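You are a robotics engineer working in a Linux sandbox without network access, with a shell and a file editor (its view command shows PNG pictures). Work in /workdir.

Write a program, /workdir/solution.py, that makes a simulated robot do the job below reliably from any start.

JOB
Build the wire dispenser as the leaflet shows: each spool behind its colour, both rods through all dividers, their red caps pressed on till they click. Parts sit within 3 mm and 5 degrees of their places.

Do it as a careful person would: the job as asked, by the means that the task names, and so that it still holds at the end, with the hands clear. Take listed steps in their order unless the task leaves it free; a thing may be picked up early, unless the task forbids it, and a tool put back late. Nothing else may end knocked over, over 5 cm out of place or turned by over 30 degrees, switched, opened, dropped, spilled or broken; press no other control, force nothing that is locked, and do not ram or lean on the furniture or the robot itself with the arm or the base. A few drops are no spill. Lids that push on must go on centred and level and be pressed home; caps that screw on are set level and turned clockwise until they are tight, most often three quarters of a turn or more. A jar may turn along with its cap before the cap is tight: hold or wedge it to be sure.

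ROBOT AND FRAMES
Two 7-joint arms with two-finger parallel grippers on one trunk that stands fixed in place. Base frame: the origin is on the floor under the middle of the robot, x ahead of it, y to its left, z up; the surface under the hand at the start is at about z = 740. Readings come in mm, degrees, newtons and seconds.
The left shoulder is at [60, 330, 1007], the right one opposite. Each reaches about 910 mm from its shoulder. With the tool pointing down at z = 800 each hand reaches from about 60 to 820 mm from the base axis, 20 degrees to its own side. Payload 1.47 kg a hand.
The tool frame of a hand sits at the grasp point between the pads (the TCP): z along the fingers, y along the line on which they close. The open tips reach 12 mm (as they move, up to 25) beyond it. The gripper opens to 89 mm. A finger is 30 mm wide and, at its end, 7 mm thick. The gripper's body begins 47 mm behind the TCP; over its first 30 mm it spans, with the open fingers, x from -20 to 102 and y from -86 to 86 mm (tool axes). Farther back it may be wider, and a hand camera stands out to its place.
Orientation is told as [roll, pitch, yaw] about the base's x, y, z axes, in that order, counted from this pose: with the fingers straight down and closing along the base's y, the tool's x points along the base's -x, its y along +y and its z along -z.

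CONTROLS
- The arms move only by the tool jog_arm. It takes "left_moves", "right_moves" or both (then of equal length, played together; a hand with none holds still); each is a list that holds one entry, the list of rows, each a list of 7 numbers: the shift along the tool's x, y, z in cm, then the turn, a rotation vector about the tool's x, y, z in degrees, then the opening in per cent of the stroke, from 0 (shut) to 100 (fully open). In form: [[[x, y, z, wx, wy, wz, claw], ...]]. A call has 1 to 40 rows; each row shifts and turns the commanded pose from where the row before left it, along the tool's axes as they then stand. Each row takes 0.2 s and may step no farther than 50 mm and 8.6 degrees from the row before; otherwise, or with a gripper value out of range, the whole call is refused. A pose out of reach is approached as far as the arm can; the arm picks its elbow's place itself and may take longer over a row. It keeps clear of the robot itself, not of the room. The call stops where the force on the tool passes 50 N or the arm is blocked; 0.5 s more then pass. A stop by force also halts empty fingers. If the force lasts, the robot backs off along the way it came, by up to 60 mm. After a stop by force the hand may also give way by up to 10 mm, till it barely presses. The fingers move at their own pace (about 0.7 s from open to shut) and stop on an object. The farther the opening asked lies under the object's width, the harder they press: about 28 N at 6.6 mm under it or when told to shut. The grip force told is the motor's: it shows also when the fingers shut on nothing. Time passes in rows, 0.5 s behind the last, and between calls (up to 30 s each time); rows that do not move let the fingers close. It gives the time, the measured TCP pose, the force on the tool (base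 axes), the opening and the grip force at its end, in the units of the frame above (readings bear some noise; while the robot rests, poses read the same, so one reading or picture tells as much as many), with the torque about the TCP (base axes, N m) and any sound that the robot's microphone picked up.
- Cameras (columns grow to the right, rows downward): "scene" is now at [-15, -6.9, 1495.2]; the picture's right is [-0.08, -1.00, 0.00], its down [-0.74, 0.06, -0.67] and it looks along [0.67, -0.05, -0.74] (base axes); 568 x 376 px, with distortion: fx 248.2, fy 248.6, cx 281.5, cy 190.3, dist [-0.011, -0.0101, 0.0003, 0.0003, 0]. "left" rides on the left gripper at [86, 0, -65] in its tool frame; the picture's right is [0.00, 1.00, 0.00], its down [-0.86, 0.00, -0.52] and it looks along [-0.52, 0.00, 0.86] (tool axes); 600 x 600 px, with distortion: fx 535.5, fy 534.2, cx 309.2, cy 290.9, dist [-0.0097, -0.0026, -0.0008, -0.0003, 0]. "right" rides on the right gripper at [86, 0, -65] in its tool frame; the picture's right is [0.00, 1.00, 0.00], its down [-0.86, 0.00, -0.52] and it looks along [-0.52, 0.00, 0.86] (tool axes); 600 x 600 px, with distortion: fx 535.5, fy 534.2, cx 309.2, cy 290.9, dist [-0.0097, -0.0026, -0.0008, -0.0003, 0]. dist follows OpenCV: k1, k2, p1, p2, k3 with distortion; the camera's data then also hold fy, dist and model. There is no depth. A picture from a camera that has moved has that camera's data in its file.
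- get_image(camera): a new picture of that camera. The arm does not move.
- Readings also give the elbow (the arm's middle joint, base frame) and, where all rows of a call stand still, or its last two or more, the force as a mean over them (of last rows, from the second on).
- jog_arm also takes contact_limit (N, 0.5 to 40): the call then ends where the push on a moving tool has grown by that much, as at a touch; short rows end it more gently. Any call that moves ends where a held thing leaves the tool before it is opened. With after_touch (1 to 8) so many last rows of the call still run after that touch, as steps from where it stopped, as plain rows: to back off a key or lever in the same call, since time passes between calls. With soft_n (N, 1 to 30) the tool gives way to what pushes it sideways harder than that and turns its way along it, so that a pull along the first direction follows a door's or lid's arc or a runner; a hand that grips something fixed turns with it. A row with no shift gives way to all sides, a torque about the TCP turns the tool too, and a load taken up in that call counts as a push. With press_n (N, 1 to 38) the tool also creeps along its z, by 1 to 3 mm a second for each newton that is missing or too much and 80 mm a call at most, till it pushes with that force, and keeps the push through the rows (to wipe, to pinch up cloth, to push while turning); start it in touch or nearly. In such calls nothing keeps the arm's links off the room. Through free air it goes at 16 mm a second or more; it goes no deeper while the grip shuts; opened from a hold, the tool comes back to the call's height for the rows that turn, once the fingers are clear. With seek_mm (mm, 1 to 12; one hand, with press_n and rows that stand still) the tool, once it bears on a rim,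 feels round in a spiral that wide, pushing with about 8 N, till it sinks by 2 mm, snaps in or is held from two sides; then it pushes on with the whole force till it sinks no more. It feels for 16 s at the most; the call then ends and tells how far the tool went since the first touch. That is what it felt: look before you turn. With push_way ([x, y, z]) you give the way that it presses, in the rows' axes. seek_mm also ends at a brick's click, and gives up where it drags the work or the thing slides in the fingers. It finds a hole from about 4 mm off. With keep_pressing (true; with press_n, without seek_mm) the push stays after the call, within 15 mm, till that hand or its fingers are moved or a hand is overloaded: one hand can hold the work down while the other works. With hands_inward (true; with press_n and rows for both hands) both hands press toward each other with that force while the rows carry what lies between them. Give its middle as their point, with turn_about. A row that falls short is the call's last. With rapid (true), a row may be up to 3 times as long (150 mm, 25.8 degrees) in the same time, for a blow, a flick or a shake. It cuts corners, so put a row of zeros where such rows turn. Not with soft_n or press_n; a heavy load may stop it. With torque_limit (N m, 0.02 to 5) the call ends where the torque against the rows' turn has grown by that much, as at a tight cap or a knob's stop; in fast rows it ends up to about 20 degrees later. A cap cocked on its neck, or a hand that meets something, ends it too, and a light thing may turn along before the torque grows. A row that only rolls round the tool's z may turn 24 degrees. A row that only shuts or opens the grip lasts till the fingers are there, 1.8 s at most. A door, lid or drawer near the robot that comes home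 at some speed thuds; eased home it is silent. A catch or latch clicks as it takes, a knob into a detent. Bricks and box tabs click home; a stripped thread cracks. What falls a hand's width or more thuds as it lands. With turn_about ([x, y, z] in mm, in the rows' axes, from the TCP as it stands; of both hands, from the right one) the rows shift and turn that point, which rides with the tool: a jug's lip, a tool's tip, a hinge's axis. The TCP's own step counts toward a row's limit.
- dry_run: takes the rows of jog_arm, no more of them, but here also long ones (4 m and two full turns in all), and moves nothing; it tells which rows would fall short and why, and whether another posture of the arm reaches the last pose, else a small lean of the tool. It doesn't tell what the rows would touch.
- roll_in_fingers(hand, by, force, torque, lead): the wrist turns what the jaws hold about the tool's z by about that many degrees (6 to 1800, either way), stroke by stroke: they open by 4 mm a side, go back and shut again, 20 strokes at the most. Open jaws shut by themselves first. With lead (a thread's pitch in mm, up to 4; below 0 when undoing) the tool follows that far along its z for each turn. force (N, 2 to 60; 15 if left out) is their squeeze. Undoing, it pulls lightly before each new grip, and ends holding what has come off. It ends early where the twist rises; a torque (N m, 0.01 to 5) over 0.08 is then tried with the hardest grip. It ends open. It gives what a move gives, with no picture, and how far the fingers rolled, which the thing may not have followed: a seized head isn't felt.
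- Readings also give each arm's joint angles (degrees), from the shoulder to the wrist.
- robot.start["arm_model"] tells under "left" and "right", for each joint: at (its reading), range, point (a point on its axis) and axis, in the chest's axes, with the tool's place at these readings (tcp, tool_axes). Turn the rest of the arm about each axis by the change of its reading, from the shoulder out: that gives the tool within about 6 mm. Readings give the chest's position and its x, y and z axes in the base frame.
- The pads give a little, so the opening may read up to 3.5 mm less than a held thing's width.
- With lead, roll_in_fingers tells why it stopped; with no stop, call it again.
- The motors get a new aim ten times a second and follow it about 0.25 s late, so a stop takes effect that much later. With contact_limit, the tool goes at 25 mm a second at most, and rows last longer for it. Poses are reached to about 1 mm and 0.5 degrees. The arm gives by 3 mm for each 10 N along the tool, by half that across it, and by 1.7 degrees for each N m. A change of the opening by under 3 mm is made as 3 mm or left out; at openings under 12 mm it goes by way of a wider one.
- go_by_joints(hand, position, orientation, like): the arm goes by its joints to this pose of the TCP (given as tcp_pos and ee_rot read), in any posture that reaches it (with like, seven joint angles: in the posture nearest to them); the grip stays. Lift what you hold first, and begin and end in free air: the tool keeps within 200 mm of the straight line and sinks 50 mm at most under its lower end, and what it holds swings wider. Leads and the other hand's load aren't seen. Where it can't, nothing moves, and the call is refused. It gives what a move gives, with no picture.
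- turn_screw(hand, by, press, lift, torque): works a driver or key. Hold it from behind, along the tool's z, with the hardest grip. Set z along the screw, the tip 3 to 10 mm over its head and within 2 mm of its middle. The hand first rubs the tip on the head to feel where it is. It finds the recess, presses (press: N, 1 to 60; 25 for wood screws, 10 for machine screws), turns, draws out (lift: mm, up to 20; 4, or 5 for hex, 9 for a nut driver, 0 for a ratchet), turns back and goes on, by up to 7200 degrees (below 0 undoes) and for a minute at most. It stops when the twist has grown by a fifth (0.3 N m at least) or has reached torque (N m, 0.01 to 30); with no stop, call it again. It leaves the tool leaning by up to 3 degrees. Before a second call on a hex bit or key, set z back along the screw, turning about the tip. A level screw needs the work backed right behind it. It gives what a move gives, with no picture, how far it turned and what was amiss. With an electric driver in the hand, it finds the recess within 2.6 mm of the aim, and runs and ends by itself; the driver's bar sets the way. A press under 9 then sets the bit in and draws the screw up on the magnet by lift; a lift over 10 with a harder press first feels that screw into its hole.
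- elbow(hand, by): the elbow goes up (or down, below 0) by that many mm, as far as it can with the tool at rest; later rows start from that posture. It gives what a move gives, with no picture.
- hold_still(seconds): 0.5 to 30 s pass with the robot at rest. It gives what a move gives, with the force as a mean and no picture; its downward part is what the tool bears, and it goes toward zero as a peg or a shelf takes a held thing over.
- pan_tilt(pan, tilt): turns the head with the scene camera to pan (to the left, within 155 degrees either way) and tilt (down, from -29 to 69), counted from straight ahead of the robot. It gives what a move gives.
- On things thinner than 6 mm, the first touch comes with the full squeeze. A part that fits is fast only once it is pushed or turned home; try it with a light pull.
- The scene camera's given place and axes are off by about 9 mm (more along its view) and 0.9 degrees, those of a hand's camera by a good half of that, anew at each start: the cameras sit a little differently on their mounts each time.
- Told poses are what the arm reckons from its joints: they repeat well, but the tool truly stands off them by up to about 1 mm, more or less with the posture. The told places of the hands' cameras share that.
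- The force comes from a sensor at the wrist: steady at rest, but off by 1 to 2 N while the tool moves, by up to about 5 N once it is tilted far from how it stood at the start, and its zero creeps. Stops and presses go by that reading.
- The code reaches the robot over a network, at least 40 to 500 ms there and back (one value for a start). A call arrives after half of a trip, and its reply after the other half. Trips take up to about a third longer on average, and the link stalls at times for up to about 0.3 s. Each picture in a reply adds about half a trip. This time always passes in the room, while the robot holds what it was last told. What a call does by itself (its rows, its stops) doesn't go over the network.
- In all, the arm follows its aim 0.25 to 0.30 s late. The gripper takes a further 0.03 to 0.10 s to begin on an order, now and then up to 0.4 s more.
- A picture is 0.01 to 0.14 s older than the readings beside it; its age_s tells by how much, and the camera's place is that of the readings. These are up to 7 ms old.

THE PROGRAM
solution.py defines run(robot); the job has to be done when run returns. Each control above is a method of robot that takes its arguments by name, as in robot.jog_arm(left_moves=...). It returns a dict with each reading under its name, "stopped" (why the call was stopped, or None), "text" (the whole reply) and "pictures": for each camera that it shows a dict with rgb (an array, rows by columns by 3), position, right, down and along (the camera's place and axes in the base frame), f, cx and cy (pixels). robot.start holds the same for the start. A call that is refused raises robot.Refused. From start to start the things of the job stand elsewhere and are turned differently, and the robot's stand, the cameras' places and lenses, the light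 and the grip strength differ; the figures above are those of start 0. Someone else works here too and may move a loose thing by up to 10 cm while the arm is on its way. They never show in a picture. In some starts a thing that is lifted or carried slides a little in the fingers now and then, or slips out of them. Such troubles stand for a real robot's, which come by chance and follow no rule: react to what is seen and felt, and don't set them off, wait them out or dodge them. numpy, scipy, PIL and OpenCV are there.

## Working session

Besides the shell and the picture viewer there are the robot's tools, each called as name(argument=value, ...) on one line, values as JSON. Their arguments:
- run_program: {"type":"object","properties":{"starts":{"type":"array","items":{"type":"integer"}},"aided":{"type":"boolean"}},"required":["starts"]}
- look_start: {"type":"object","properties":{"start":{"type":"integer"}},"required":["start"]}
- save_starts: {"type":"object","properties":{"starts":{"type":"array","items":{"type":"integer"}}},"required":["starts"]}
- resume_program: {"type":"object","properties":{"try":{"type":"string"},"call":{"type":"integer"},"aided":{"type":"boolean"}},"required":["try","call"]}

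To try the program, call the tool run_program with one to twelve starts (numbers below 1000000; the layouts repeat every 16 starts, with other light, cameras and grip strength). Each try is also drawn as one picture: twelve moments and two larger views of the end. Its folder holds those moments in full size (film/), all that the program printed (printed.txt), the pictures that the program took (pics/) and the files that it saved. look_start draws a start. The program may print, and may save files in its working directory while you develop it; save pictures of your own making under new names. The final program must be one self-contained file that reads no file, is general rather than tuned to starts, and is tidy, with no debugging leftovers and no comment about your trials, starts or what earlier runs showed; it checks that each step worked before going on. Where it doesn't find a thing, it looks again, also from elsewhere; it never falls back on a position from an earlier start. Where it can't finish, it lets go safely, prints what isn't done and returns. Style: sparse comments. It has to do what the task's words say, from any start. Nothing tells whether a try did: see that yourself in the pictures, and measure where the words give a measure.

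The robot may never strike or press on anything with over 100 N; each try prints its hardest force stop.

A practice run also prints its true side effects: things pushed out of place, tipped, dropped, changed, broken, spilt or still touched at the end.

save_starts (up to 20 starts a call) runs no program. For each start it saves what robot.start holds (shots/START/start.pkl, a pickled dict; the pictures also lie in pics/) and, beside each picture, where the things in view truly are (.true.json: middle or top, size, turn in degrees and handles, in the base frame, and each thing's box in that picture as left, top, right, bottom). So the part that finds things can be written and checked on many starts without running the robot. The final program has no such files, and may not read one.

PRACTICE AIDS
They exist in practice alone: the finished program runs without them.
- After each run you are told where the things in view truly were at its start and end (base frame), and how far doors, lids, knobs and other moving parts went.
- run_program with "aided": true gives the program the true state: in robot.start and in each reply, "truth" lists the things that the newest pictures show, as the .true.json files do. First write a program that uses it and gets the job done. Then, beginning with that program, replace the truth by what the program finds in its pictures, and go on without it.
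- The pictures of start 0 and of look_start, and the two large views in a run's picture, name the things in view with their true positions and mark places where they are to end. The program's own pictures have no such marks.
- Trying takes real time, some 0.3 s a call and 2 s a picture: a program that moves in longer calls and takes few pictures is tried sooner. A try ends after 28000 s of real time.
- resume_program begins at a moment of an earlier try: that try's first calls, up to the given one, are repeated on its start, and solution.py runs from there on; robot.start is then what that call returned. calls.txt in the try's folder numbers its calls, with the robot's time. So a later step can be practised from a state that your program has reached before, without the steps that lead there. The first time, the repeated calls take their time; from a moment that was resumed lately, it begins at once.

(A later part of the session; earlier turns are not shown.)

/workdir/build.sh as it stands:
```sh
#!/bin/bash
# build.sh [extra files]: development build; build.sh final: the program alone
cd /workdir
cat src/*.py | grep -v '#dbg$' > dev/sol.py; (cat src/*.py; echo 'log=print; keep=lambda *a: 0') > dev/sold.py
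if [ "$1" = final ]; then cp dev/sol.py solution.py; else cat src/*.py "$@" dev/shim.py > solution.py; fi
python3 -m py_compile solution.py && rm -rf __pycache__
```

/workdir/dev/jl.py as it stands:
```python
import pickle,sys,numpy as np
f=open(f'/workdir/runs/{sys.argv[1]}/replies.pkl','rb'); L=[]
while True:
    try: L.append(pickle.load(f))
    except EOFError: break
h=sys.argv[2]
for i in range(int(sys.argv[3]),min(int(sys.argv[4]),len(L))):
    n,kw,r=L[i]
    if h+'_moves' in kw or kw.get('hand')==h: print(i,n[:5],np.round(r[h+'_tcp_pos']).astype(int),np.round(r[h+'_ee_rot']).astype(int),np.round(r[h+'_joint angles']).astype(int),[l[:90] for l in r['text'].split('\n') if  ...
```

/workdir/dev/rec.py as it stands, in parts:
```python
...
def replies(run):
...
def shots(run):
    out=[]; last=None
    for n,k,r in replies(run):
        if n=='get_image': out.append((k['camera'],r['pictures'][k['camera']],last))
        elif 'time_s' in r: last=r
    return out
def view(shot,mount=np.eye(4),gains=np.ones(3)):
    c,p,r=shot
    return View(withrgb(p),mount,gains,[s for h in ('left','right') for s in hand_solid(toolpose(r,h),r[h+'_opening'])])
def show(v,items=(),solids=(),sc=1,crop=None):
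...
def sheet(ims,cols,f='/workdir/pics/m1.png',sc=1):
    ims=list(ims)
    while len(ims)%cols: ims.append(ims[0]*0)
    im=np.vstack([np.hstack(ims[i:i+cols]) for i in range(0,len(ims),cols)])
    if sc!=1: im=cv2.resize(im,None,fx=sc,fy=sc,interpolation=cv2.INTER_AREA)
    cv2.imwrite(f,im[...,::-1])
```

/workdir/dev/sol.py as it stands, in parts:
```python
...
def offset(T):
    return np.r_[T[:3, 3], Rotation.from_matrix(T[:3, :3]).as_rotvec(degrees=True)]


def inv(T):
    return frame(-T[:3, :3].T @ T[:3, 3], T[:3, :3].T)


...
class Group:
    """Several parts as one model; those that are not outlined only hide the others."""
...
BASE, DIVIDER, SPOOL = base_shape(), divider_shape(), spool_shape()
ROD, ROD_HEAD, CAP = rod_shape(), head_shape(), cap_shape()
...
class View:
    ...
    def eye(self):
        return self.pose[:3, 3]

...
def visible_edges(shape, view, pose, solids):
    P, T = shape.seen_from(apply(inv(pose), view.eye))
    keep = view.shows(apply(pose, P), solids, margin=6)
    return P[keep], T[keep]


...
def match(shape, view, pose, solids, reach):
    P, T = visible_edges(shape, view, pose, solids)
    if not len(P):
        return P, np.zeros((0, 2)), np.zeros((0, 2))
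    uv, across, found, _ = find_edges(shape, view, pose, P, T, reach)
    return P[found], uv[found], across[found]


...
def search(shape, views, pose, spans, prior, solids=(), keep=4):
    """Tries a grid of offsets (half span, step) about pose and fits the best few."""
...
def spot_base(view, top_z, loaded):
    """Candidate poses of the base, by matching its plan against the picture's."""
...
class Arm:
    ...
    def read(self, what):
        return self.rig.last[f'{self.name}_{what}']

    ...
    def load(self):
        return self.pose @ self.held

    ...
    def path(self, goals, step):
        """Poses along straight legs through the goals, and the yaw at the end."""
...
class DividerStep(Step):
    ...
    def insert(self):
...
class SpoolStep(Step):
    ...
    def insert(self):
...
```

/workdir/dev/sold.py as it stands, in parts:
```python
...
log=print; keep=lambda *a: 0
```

```bash
cd /workdir && python3 - <<'E'
import pickle,glob,numpy as np
for n in range(16):
    s=pickle.load(open(f'/workdir/shots/{n}/start.pkl','rb'))
    print(n,np.round(s['left_joint angles']).astype(int),np.round(s['left_tcp_pos']).astype(int),np.round(s['right_joint angles']).astype(int),np.round(s['right_tcp_pos']).astype(int))
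for n in range(16,28):
    s=pickle.load(open(f'/workdir/runs/012_start{n}/replies.pkl','rb'))[2]
    print(n,np.round(s['left_joint angles']).astype(int),np.round(s['left_tcp_pos']).astype(int),np.round(s['right_joint angles']).astype(int),np.round(s['right_tcp_pos']).astype(int))
E
python3 dev/jl.py 016_start22 left 0 16;python3 dev/jl.py 016_start22 right 0 16; cat dev/rec.py; cat src/45_stray.py
```

```text
0 [  40  -12   -1  110    0   81 -141] [ 386   66 1083] [ 115  -45  -88   98  -45   86 -147] [ 580 -312  997]
1 [  42  -11  -14  114   -3   77 -151] [ 440  144 1056] [  74  -43  -42  126  -27   88 -139] [ 387 -254 1059]
2 [  40  -12  -13  118   -3   74 -152] [ 438  150 1036] [  78  -35  -46  123  -24   84 -139] [ 409 -217 1056]
3 [  51   -8  -22  120   -3   68 -149] [446 124 999] [-45 -15  -2 121   0  74 133] [ 330 -626 1036]
4 [-47 -36   3 130   2  86 135] [ 277  528 1080] [ -74   23   92  108  -24   74 -154] [ 539 -269 1006]
5 [-49 -37   5 139   3  78 134] [ 277  528 1032] [-37 -15  -6 122  -2  73 138] [ 350 -606 1032]
6 [-48 -37   4 134   2  82 135] [ 276  529 1057] [  86  -23  -50  114  -18   82 -140] [ 435 -158 1067]
7 [  28   -5    3  112    0   73 -150] [ 451  102 1033] [ 117  -40  -88  101  -40   82 -145] [ 565 -269 1000]
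8 [  24    1    5  114    0   66 -152] [479 104 982] [  78  -35  -48  128  -26   79 -138] [ 410 -214 1022]
9 [  29   -3    3  108    0   75 -148] [ 455   84 1042] [  76  -41  -41  120  -26   92 -139] [ 389 -250 1091]
10 [  32   -7   -3  113    0   74 -151] [ 449  114 1037] [  66  -33  -52  124  -26   79 -156] [ 445 -320 1027]
11 [  28   -3    4  114    0   69 -149] [ 454   89 1005] [  76  -40  -42  120  -26   92 -139] [ 392 -246 1090]
12 [  32   -6   -3  117    0   69 -151] [ 449  113 1006] [  64  -48  -39  124  -28   96 -147] [ 370 -327 1092]
13 [-49 -37   5 139   3  78 134] [ 277  528 1028] [ 117  -44  -89   97  -44   86 -147] [ 583 -301 1003]
14 [-49 -37   5 138   3  79 135] [ 277  528 1038] [  86  -22  -50  113  -17   82 -140] [ 435 -158 1070]
15 [-48 -37   4 136   3  81 135] [ 277  528 1049] [-40 -15  -3 113  -1  82 137] [ 351 -606 1086]
16 [  44  -18   -7  116   -2   81 -143] [ 377  105 1077] [  93  -42  -61  121  -36   83 -136] [ 452 -244 1018]
17 [  60  -19  -21  114   -7   83 -139] [ 376  108 1090] [  74  -44  -41  124  -27   91 -139] [ 383 -259 1077]
18 [  16    2   12  106    0   72 -151] [ 491   99 1016] [  78  -14  -65  117  -14   70 -161] [ 502 -270 1000]
19 [-46 -37   6 139   3  78 138] [ 290  512 1031] [  95  -46  -53  113  -36   98 -134] [ 432 -251 1092]
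20 [-44 -37   2 142   1  75 137] [ 277  528 1013] [-40 -15  -4 121  -1  74 137] [ 350 -606 1036]
21 [-47 -36   4 145   2  71 135] [277 528 990] [  78  -37  -47  128  -27   81 -138] [ 405 -225 1031]
22 [-47 -36   3 129   2  87 136] [ 277  528 1086] [ 101  -42  -59  114  -35   92 -131] [ 444 -211 1067]
23 [-44 -37   5 135   3  82 139] [ 292  511 1054] [  92  -38  -64  121  -35   80 -140] [ 466 -254 1006]
24 [  28   -2    4  108    0   74 -148] [ 456   78 1033] [-30 -16 -19 113  -5  82 132] [ 305 -646 1085]
25 [  50  -10  -21  114   -4   76 -150] [ 443  135 1046] [  73  -47  -39  124  -28   95 -139] [ 372 -276 1090]
26 [  27   -6    2  114    0   72 -151] [ 450  110 1028] [  62  -39  -42  128  -25   83 -150] [ 403 -298 1042]
27 [  24    4   13  108   -1   68 -143] [461  40 993] [-59 -21  48 121  16  74 162] [ 469 -359 1024]
1 go_by [ 277  528 1086] [0 0 0] [-55 -36   9 129   5  87 132] []
2 jog_a [ 420  320 1035] [0 0 0] [-47 -31  39 128  19  78 164] []
3 go_by [ 420  319 1035] [0 0 0] [-54 -35  43 127  23  80 160] []
4 jog_a [ 460  261 1020] [0 0 0] [-58 -29  56 122  24  76 169] []
9 go_by [ 460  260 1020] [0 0 0] [-51 -25  52 122  20  74 173] []
10 jog_a [ 460  260 1020] [  0   4 -52] [-42 -18  47 120  10  76 129] []
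11 go_by [ 460  260 1020] [  0   4 -52] [-32 -15  39 120   6  75 132] []
12 go_by [ 460  260 1020] [  0   4 -52] [ -7 -12  17 120   0  75 137] []
13 jog_a [ 460  260 1020] [   0    9 -105] [ -2 -14  15 123  -5  70  89] []
14 jog_a [ 460  260 1020] [   0   13 -158] [  6 -22   7 133  -6  58  37] []
15 jog_a [ 460  260 1020] [   0   15 -180] [ 11 -25   0 137  -3  54  13] []
5 go_by [ 444 -211 1067] [0 0 0] [  93  -35  -57  114  -28   87 -137] []
6 go_by [ 445 -211 1067] [0 0 0] [  70  -22  -44  116  -15   81 -149] []
7 go_by [ 444 -211 1067] [0 0 0] [  46  -17  -25  116   -7   79 -156] []
8 jog_a [ 459 -260 1020] [0 0 0] [  43  -16  -30  123   -8   72 -163] []
import pickle, glob, json, cv2, numpy as np
import sol
from sol import *
np.set_printoptions(precision=2, suppress=True, linewidth=170)
def replies(run):
    out=[]; f=open(f'/workdir/runs/{run}/replies.pkl','rb')
    while True:
        try: out.append(pickle.load(f))
        except EOFError: break
    files=[x for x in sorted(glob.glob(f'/workdir/runs/{run}/pics/*.png'), key=lambda s:int(s.split('/')[-1].split('_')[0])) if '/000_' not in x]
    pics=[r for n,k,r in out if n=='get_image']
    for r,fn in zip(pics, files[len(files)-len(pics):]):
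        for p in r['pictures'].values(): p['file']=fn
    return out
def withrgb(p):
    p=dict(p); p['rgb']=cv2.imread(p['file'])[...,::-1].copy(); return p
def toolpose(r,h): return frame(r[h+'_tcp_pos'],Rotation.from_euler('xyz',r[h+'_ee_rot'],degrees=True).as_matrix())@DOWN
def shots(run):
    out=[]; last=None
    for n,k,r in replies(run):
        if n=='get_image': out.append((k['camera'],r['pictures'][k['camera']],last))
        elif 'time_s' in r: last=r
    return out
def view(shot,mount=np.eye(4),gains=np.ones(3)):
    c,p,r=shot
    return View(withrgb(p),mount,gains,[s for h in ('left','right') for s in hand_solid(toolpose(r,h),r[h+'_opening'])])
def show(v,items=(),solids=(),sc=1,crop=None):
    im=(np.clip(v.rgb/np.percentile(v.rgb,99.5),0,1)**0.75*255).astype(np.uint8)
    im=cv2.resize(im,None,fx=sc,fy=sc,interpolation=cv2.INTER_CUBIC)
    for shape,pose in items:
        P,T=visible_edges(shape,v,pose,solids)
        if not len(P): continue
        _,_,found,at=find_edges(shape,v,pose,P,T,3)
        for q,ok in zip(v.project(apply(pose,P)),found&(abs(at)<1.3)):
            x,y=np.round((q+.5)*sc-.5).astype(int); im[y:y+2,x:x+2]=(0,255,0) if ok else (255,0,255)
    if crop is not None:
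        c=(v.project(crop[0])*sc).astype(int); h=crop[1]; im=cv2.copyMakeBorder(im,h,h,h,h,0); c=np.clip(c,0,600*sc); im=im[c[1]:c[1]+2*h,c[0]:c[0]+2*h]
    return im
def sheet(ims,cols,f='/workdir/pics/m1.png',sc=1):
    ims=list(ims)
    while len(ims)%cols: ims.append(ims[0]*0)
    im=np.vstack([np.hstack(ims[i:i+cols]) for i in range(0,len(ims),cols)])
    if sc!=1: im=cv2.resize(im,None,fx=sc,fy=sc,interpolation=cv2.INTER_AREA)
    cv2.imwrite(f,im[...,::-1])


def attitudes(tilts, gap, spins=(0,)):
    """Orientations whose y axis is so far off the vertical, in all directions."""
    return [turn(z=way) @ turn(x=90 - tilt) @ turn(y=spin) for tilt in tilts for spin in spins
            for way in np.linspace(0, 360, int(360 * np.sin(np.radians(tilt)) / gap) + 1, endpoint=False)]


def tumbled(shape, view, colour, ways, table_z):
    """Rough poses of parts that lie any way round where the picture shows their colour."""
    step, level_z, pad = 1.5, table_z + 8, 200
    P, rgb, seen = view.plan(level_z, step)
    fill = np.float32(sample(np.float32(masks(view)[colour]), view.project(P)) * seen)
    soft = cv2.GaussianBlur(np.log(rgb + 12), (0, 0), min(1.6, shape.radius / 10))
    gx, gy = (cv2.Sobel(soft, -1, *d) / 5 for d in ((1, 0), (0, 1)))
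    layers = [seen * edge_strength(gx, gy, np.cos(a), np.sin(a), 0.12) for a in np.arange(16) * np.pi / 16]
    layers = np.pad(np.float32([*layers, fill]), ((0, 0), (pad, pad), (pad, pad)))
    stride = 2 if shape.radius > 20 else 1
    rows, columns = stride * np.array(np.nonzero(cv2.dilate(fill, np.ones((9, 9)))[::stride, ::stride] > 0.5))
    if not len(rows):
        return
    seeds, flat = np.ravel_multi_index((0, rows + pad, columns + pad), layers.shape), layers.ravel()
    best, winners = np.zeros(len(seeds)), np.zeros((len(seeds), 4, 4))
    for way, rise in itertools.product(ways, (5, 40, 85)):
        pose = way @ shift(*-shape.middle)
        pose[:3, 3] += (*view.eye[:2], table_z + rise - shape.lowest(pose))
        Q, T = shape.seen_from(apply(inv(pose), view.eye))
        pick = np.linspace(0, len(Q) - 1, 40).astype(int)
        spots = apply(pose, [Q[pick], Q[pick] + T[pick], 0.7 * Q[pick] + 0.3 * shape.middle]) - view.eye
        spots = spots[..., :2] / spots[..., 2:] * (level_z - view.eye[2]) / step
        dx, dy = (spots[1] - spots[0]).T
        layer = np.round(np.arctan2(dy, dx) * 16 / np.pi).astype(int) % 16
        edges, inner = np.round(spots[[0, 2]]).astype(int) @ (1, layers.shape[2])
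        score = flat[seeds + (edges + layer * layers[0].size)[:, None]].mean(0)
        score *= flat[seeds + (inner[::4] + 16 * layers[0].size)[:, None]].mean(0)
        winners[score > best], best = pose, np.maximum(best, score)
    for _ in range(16):
        i = best.argmax()
        if best[i] < 0.2:
            return
        pose, ray = winners[i].copy(), P[rows[i], columns[i]] - view.eye
        pose[:2, 3] += ray[:2] / ray[2] * (apply(pose, shape.middle)[2] - view.eye[2])
        best[np.hypot(rows - rows[i], columns - columns[i]) * step < 0.45 * shape.radius] = 0
        yield settle(shape, [view], pose, (3, 2))[0]


def settle(shape, views, pose, spreads=(4, 4, 3, 2, 1.5)):
    """Refines a rough pose in all six ways; its depth along the first view may be far off."""
    random, scale = np.random.default_rng(0), np.repeat([1, np.degrees(1 / shape.radius)], 3)
    centre, solids = shift(*shape.middle), lower_part(pose) if shape is DIVIDER else []
    best = fit(shape, views, pose, 5 * scale, solids, (5, 4, 3, 2))
    for spread in spreads:
        offsets = random.normal(size=(500, 6)) * spread * scale * np.repeat([0.5, 1.5], 3)
        trials = jolted(pose @ centre, offsets) @ inv(centre)
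        trials[:, :3, 3] += unit(apply(pose, shape.middle) - views[0].eye) * random.normal(size=(500, 1)) * 3 * spread
        trials[0] = pose
        pose = trials[vote(shape, views, pose, trials, solids, min(spread, max(1.5, shape.radius / 8))).argmax()]
    return max(best, fit(shape, views, pose, 5 * scale, solids, (5, 4, 3, 2)), key=lambda f: f[1])


def confirmed(shape, views, guesses, table_z):
    """Those of the guesses that all views agree on, refined."""
    found = []
    for pose in guesses:
        pose, share = settle(shape, views, pose)
        log('   guess', round(share, 2), apply(pose, shape.middle).round(), 'tilt', np.degrees(np.arccos(abs(pose[2, 1]))).round(), 'low', round(shape.lowest(pose) - table_z, 1)) #dbg
        if share > 0.62 and shape.lowest(pose) > table_z - 4 and (shape is not ROD or steel(views[0], pose)):
            found.append((pose @ shift(*shape.middle), share))
    return [pose @ shift(*-shape.middle) for pose, _ in distinct(found, min(20, shape.radius))]
```

```bash
cd /workdir && ./build.sh && cat > dev/t27.py <<'E'
import sys; sys.path.insert(0,'/workdir/dev')
from rec import *
run='016_start18'; st=pickle.load(open(f'/workdir/runs/{run}/state_447.pkl','rb')); S=shots(run)
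SH=dict(BASE=BASE,DIVIDER=DIVIDER,SPOOL=SPOOL,ROD=ROD,CAP=CAP)
parts=[(BASE,np.eye(4))]+[(SH[s],p) for s,p in st['placed'].values()]; base=st['job']['base']; ims=[]
for n in (142,143,144):
    a=st['arms'][S[n-1][0]=='right']; v=view(S[n-1],a['mount'],a['gains'])
    for name,G in (('all',Group(parts,(BASE,DIVIDER))),('base',Group(parts,(BASE,)))):
        pose,share=search(G,[v],base,[(4,1.3),(4,1.3),(0,1),(0,1),(0,1),(1,1)],(3,3,0.7,0.15,0.15,1),(),1)
        print(n,name,offset(inv(base)@pose),share)
        ims.append(show(v,[(G,pose)]))
    print([offset(p) for p in spot_base(v,base[2,3],True)])
sheet(ims[::2]+ims[1::2],3)
E
python3 dev/t27.py
```

```text
142 all [-0.39 -3.78  0.33 -0.04 -0.12 -0.01] 0.30337078651685395
142 base [-0.28  0.5  -0.26  0.03 -0.01 -0.11] 0.971830985915493
[array([587.65, -70.46, 761.57,   0.  ,   0.  ,   0.  ]), array([589.65, -72.46, 761.57,   0.  ,   0.  ,  -4.  ]), array([585.65, -68.46, 761.57,   0.  ,   0.  ,   4.  ])]
143 all [-0.07  0.44 -1.08 -0.03  0.13 -0.08] 0.660300136425648
143 base [-0.22  0.35 -0.26 -0.   -0.01 -0.04] 0.9850746268656716
[array([587.25, -70.16, 761.57,   0.  ,   0.  ,   0.  ])]
144 all [ 0.28  0.34 -0.18 -0.08  0.07 -0.12] 0.5918097754293263
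144 base [ 0.27  0.22  0.46  0.02  0.03 -0.07] 0.9826086956521739
[array([810.46, -52.79, 761.57,   0.  ,   0.  ,  -4.  ]), array([814.46, -52.79, 761.57,   0.  ,   0.  ,   0.  ]), array([738.46,  -0.79, 761.57,   0.  ,   0.  , -84.  ])]
```

View /workdir/pics/m1.png

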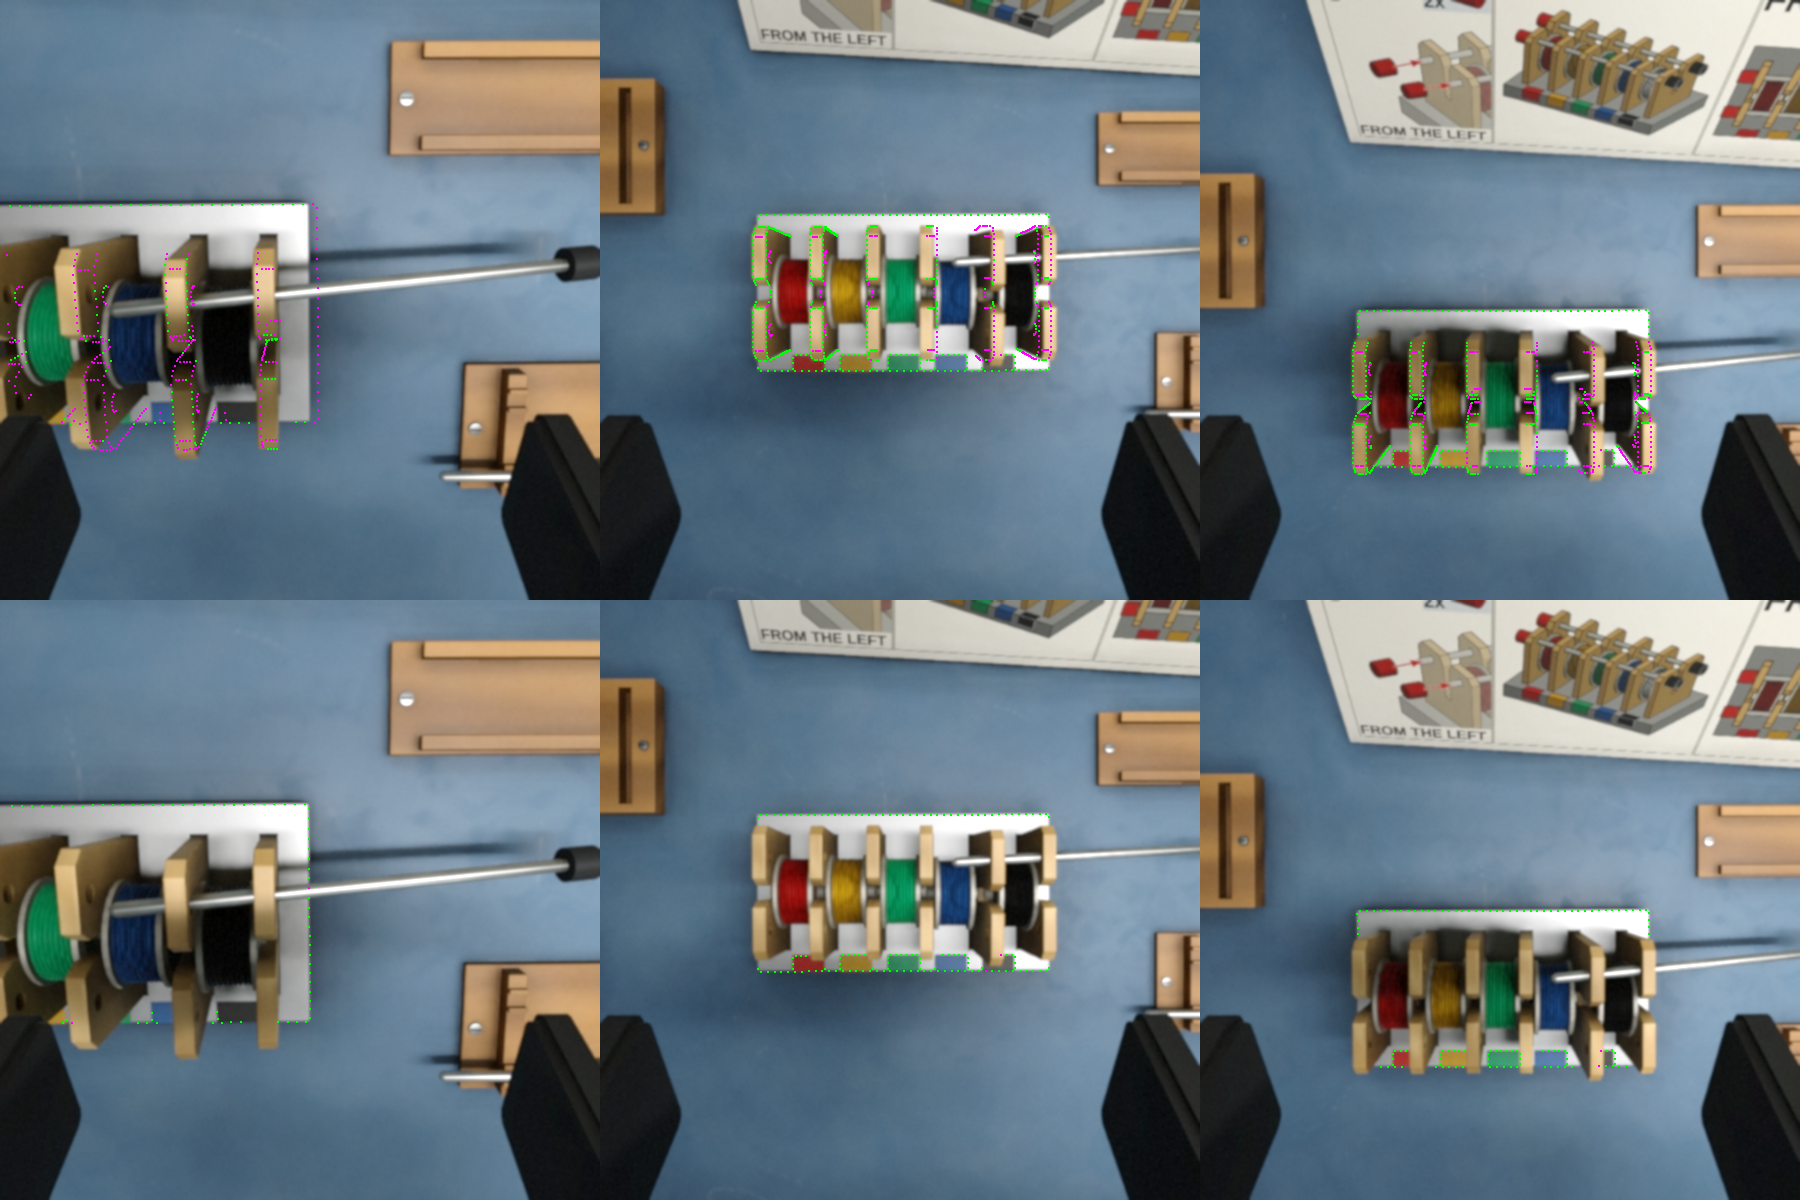

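```bash
cd /workdir && cat > dev/t28.py <<'E'
import sys,re; sys.path.insert(0,'/workdir/dev')
from rec import *
run=sys.argv[1]; S=shots(run)
SH=dict(BASE=BASE,DIVIDER=DIVIDER,SPOOL=SPOOL,ROD=ROD,CAP=CAP)
lines=open(f'/workdir/runs/{run}/log.txt').read().split('\n'); st=None; pend=[]; base=None
for l in lines:
    m=re.match(r'== (.*) call (\d+)',l)
    if m:
        st=pickle.load(open(f'/workdir/runs/{run}/state_{m[2]}.pkl','rb')); parts=[(BASE,np.eye(4))]+[(SH[s],p) for s,p in st['placed'].values()]; name=m[1]
        if base is None: base=st['job']['base']
        if not any(k in name for k in ('divider 6','black','rod')): st=None
        else: print(name)
    m=re.match(r'  #\d+ pic (\d+)',l)
    if m: pend.append(int(m[1]))
    if l.startswith(('  near','  hover','sighted')): pend=[]
    if 'register' in l and pend:
        n=pend.pop(0)
        if not st: continue
        a=st['arms'][S[n-1][0]=='right']; v=view(S[n-1],a['mount'],a['gains']); out=[]
        for G in (Group(parts,(BASE,DIVIDER)),Group(parts,(BASE,))):
            pose,share=search(G,[v],base,[(4,1.3),(4,1.3),(0,1),(0,1),(0,1),(1,1)],(3,3,0.7,0.15,0.15,1),(),1)
            out+=[offset(inv(base)@pose)[[0,1,2,5]],round(share,2),len(visible_edges(G,v,pose,())[0])]
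        print('  ',n,S[n-1][0][0],*out)
E
python3 dev/t28.py 016_start22
```

```text
divider 6
   65 r [-1.11 -1.68  0.08  0.42] 0.41 662 [-1.42 -1.09 -0.42  0.34] 0.98 131
   66 r [-1.24 -1.46 -0.11  0.18] 0.48 361 [-1.54 -1.26 -0.39  0.36] 0.8 131
   67 l [ 0.56 -0.08  0.2  -0.15] 0.68 467 [ 0.14 -0.16 -0.01 -0.01] 0.81 86
   68 r [-1.18 -2.32  0.56  0.26] 0.57 249 [-1.47 -1.28 -0.47  0.3 ] 0.85 131
   69 l [ 0.32  0.02  0.12 -0.13] 0.66 407 [-0.05 -0.13 -0.13 -0.02] 0.77 75
   70 l [ 0.46 -0.19  0.23 -0.08] 0.82 776 [ 0.07 -0.34 -0.14 -0.04] 0.81 114
   71 l [ 0.97 -0.08  0.12  0.16] 0.82 456 [ 0.83  0.11 -0.31  0.15] 0.62 79
the black spool
   111 l [ 1.01 -0.15 -0.01  0.04] 0.83 674 [0.58 0.44 0.03 0.1 ] 0.93 45
   112 l [ 1.   -0.12 -0.04  0.04] 0.82 674 [0.57 0.5  0.05 0.08] 0.89 45
   113 r [-1.38 -0.52 -0.21  0.15] 0.73 513 [-1.72 -0.49  0.09  0.29] 0.79 70
   114 l [ 1.04 -0.14  0.    0.07] 0.78 674 [0.58 0.53 0.04 0.09] 0.89 45
   115 r [-1.59 -0.5  -0.33  0.15] 0.73 456 [-1.94 -0.46 -0.08  0.31] 0.78 67
   116 r [-1.45 -0.62 -0.61  0.28] 0.78 587 [-1.67 -0.7  -0.44  0.29] 1.0 76
   117 r [-1.29 -0.69 -0.92  0.31] 0.74 617 [-1.62 -0.71 -0.74  0.34] 1.0 103
the rear rod
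   121 l [ 0.3  -0.27 -0.85  0.04] 0.77 561 [0.28 0.35 0.03 0.1 ] 1.0 24
   122 l [ 0.32 -0.2  -0.85  0.05] 0.77 561 [0.31 0.45 0.02 0.09] 1.0 24
   123 l [ 1.7  -0.08  0.32  0.08] 0.68 531 [ 0.85  0.17 -0.09  0.3 ] 1.0 39
   124 r [-1.57 -0.45 -1.26  0.3 ] 0.75 461 [-1.72 -0.58 -0.51  0.3 ] 0.97 72
the front rod
   127 l [ 0.92 -0.57 -0.32 -0.02] 0.72 457 [ 0.79 -0.27 -0.04  0.03] 0.84 31
   128 l [ 0.95 -0.54 -0.3  -0.02] 0.73 456 [ 0.8  -0.24 -0.01  0.03] 0.84 31
   129 l [ 1.27 -0.    0.4   0.13] 0.69 520 [ 0.97  0.01 -0.02  0.12] 1.0 57
   130 r [-1.22 -0.37 -0.83  0.24] 0.84 516 [-1.77 -0.4  -0.89  0.3 ] 0.98 86
the cap of the rear rod
   135 r [-0.84 -0.65 -0.54  0.25] 0.92 576 [-1.47 -1.   -0.24  0.27] 0.94 49
   136 r [-0.86 -0.52 -0.62  0.26] 0.92 577 [-1.43 -0.88 -0.21  0.27] 0.94 49
   137 l [ 0.05  0.83  0.66 -0.19] 0.84 62 [-0.83 -0.21 -0.48 -0.12] 0.88 34
   138 r [-0.95 -0.52 -0.6   0.27] 0.92 576 [-1.51 -0.92 -0.23  0.31] 0.94 49
   139 l [ 0.42  0.89  0.49 -0.07] 0.85 75 [-0.77  0.2  -0.26 -0.1 ] 0.85 40
   140 l [-0.29  0.16  0.24 -0.06] 0.83 367 [-0.4   0.37 -0.15 -0.  ] 0.94 66
the cap of the front rod
   144 r [-0.79 -0.47 -0.4   0.3 ] 0.92 579 [-1.34 -0.39 -0.52  0.26] 0.98 65
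   145 r [-0.86 -0.51 -0.29  0.31] 0.91 579 [-1.36 -0.38 -0.53  0.29] 1.0 65
   146 l [-0.76  0.25  0.2  -0.15] 0.86 51 [-0.48 -0.35 -0.39 -0.16] 1.0 31
   147 r [-0.89 -0.49 -0.32  0.31] 0.91 579 [-1.39 -0.4  -0.48  0.32] 1.0 65
   148 l [-0.69  0.49  0.31 -0.12] 0.88 66 [-0.29 -0.3  -0.47 -0.16] 0.88 40
   149 l [-0.11 -0.45  0.37  0.02] 0.9 424 [-0.49 -0.32 -0.2   0.01] 0.95 80
   150 l [-0.23 -0.28  0.18  0.01] 0.9 423 [-0.3  -0.06 -0.33 -0.03] 0.97 73
```

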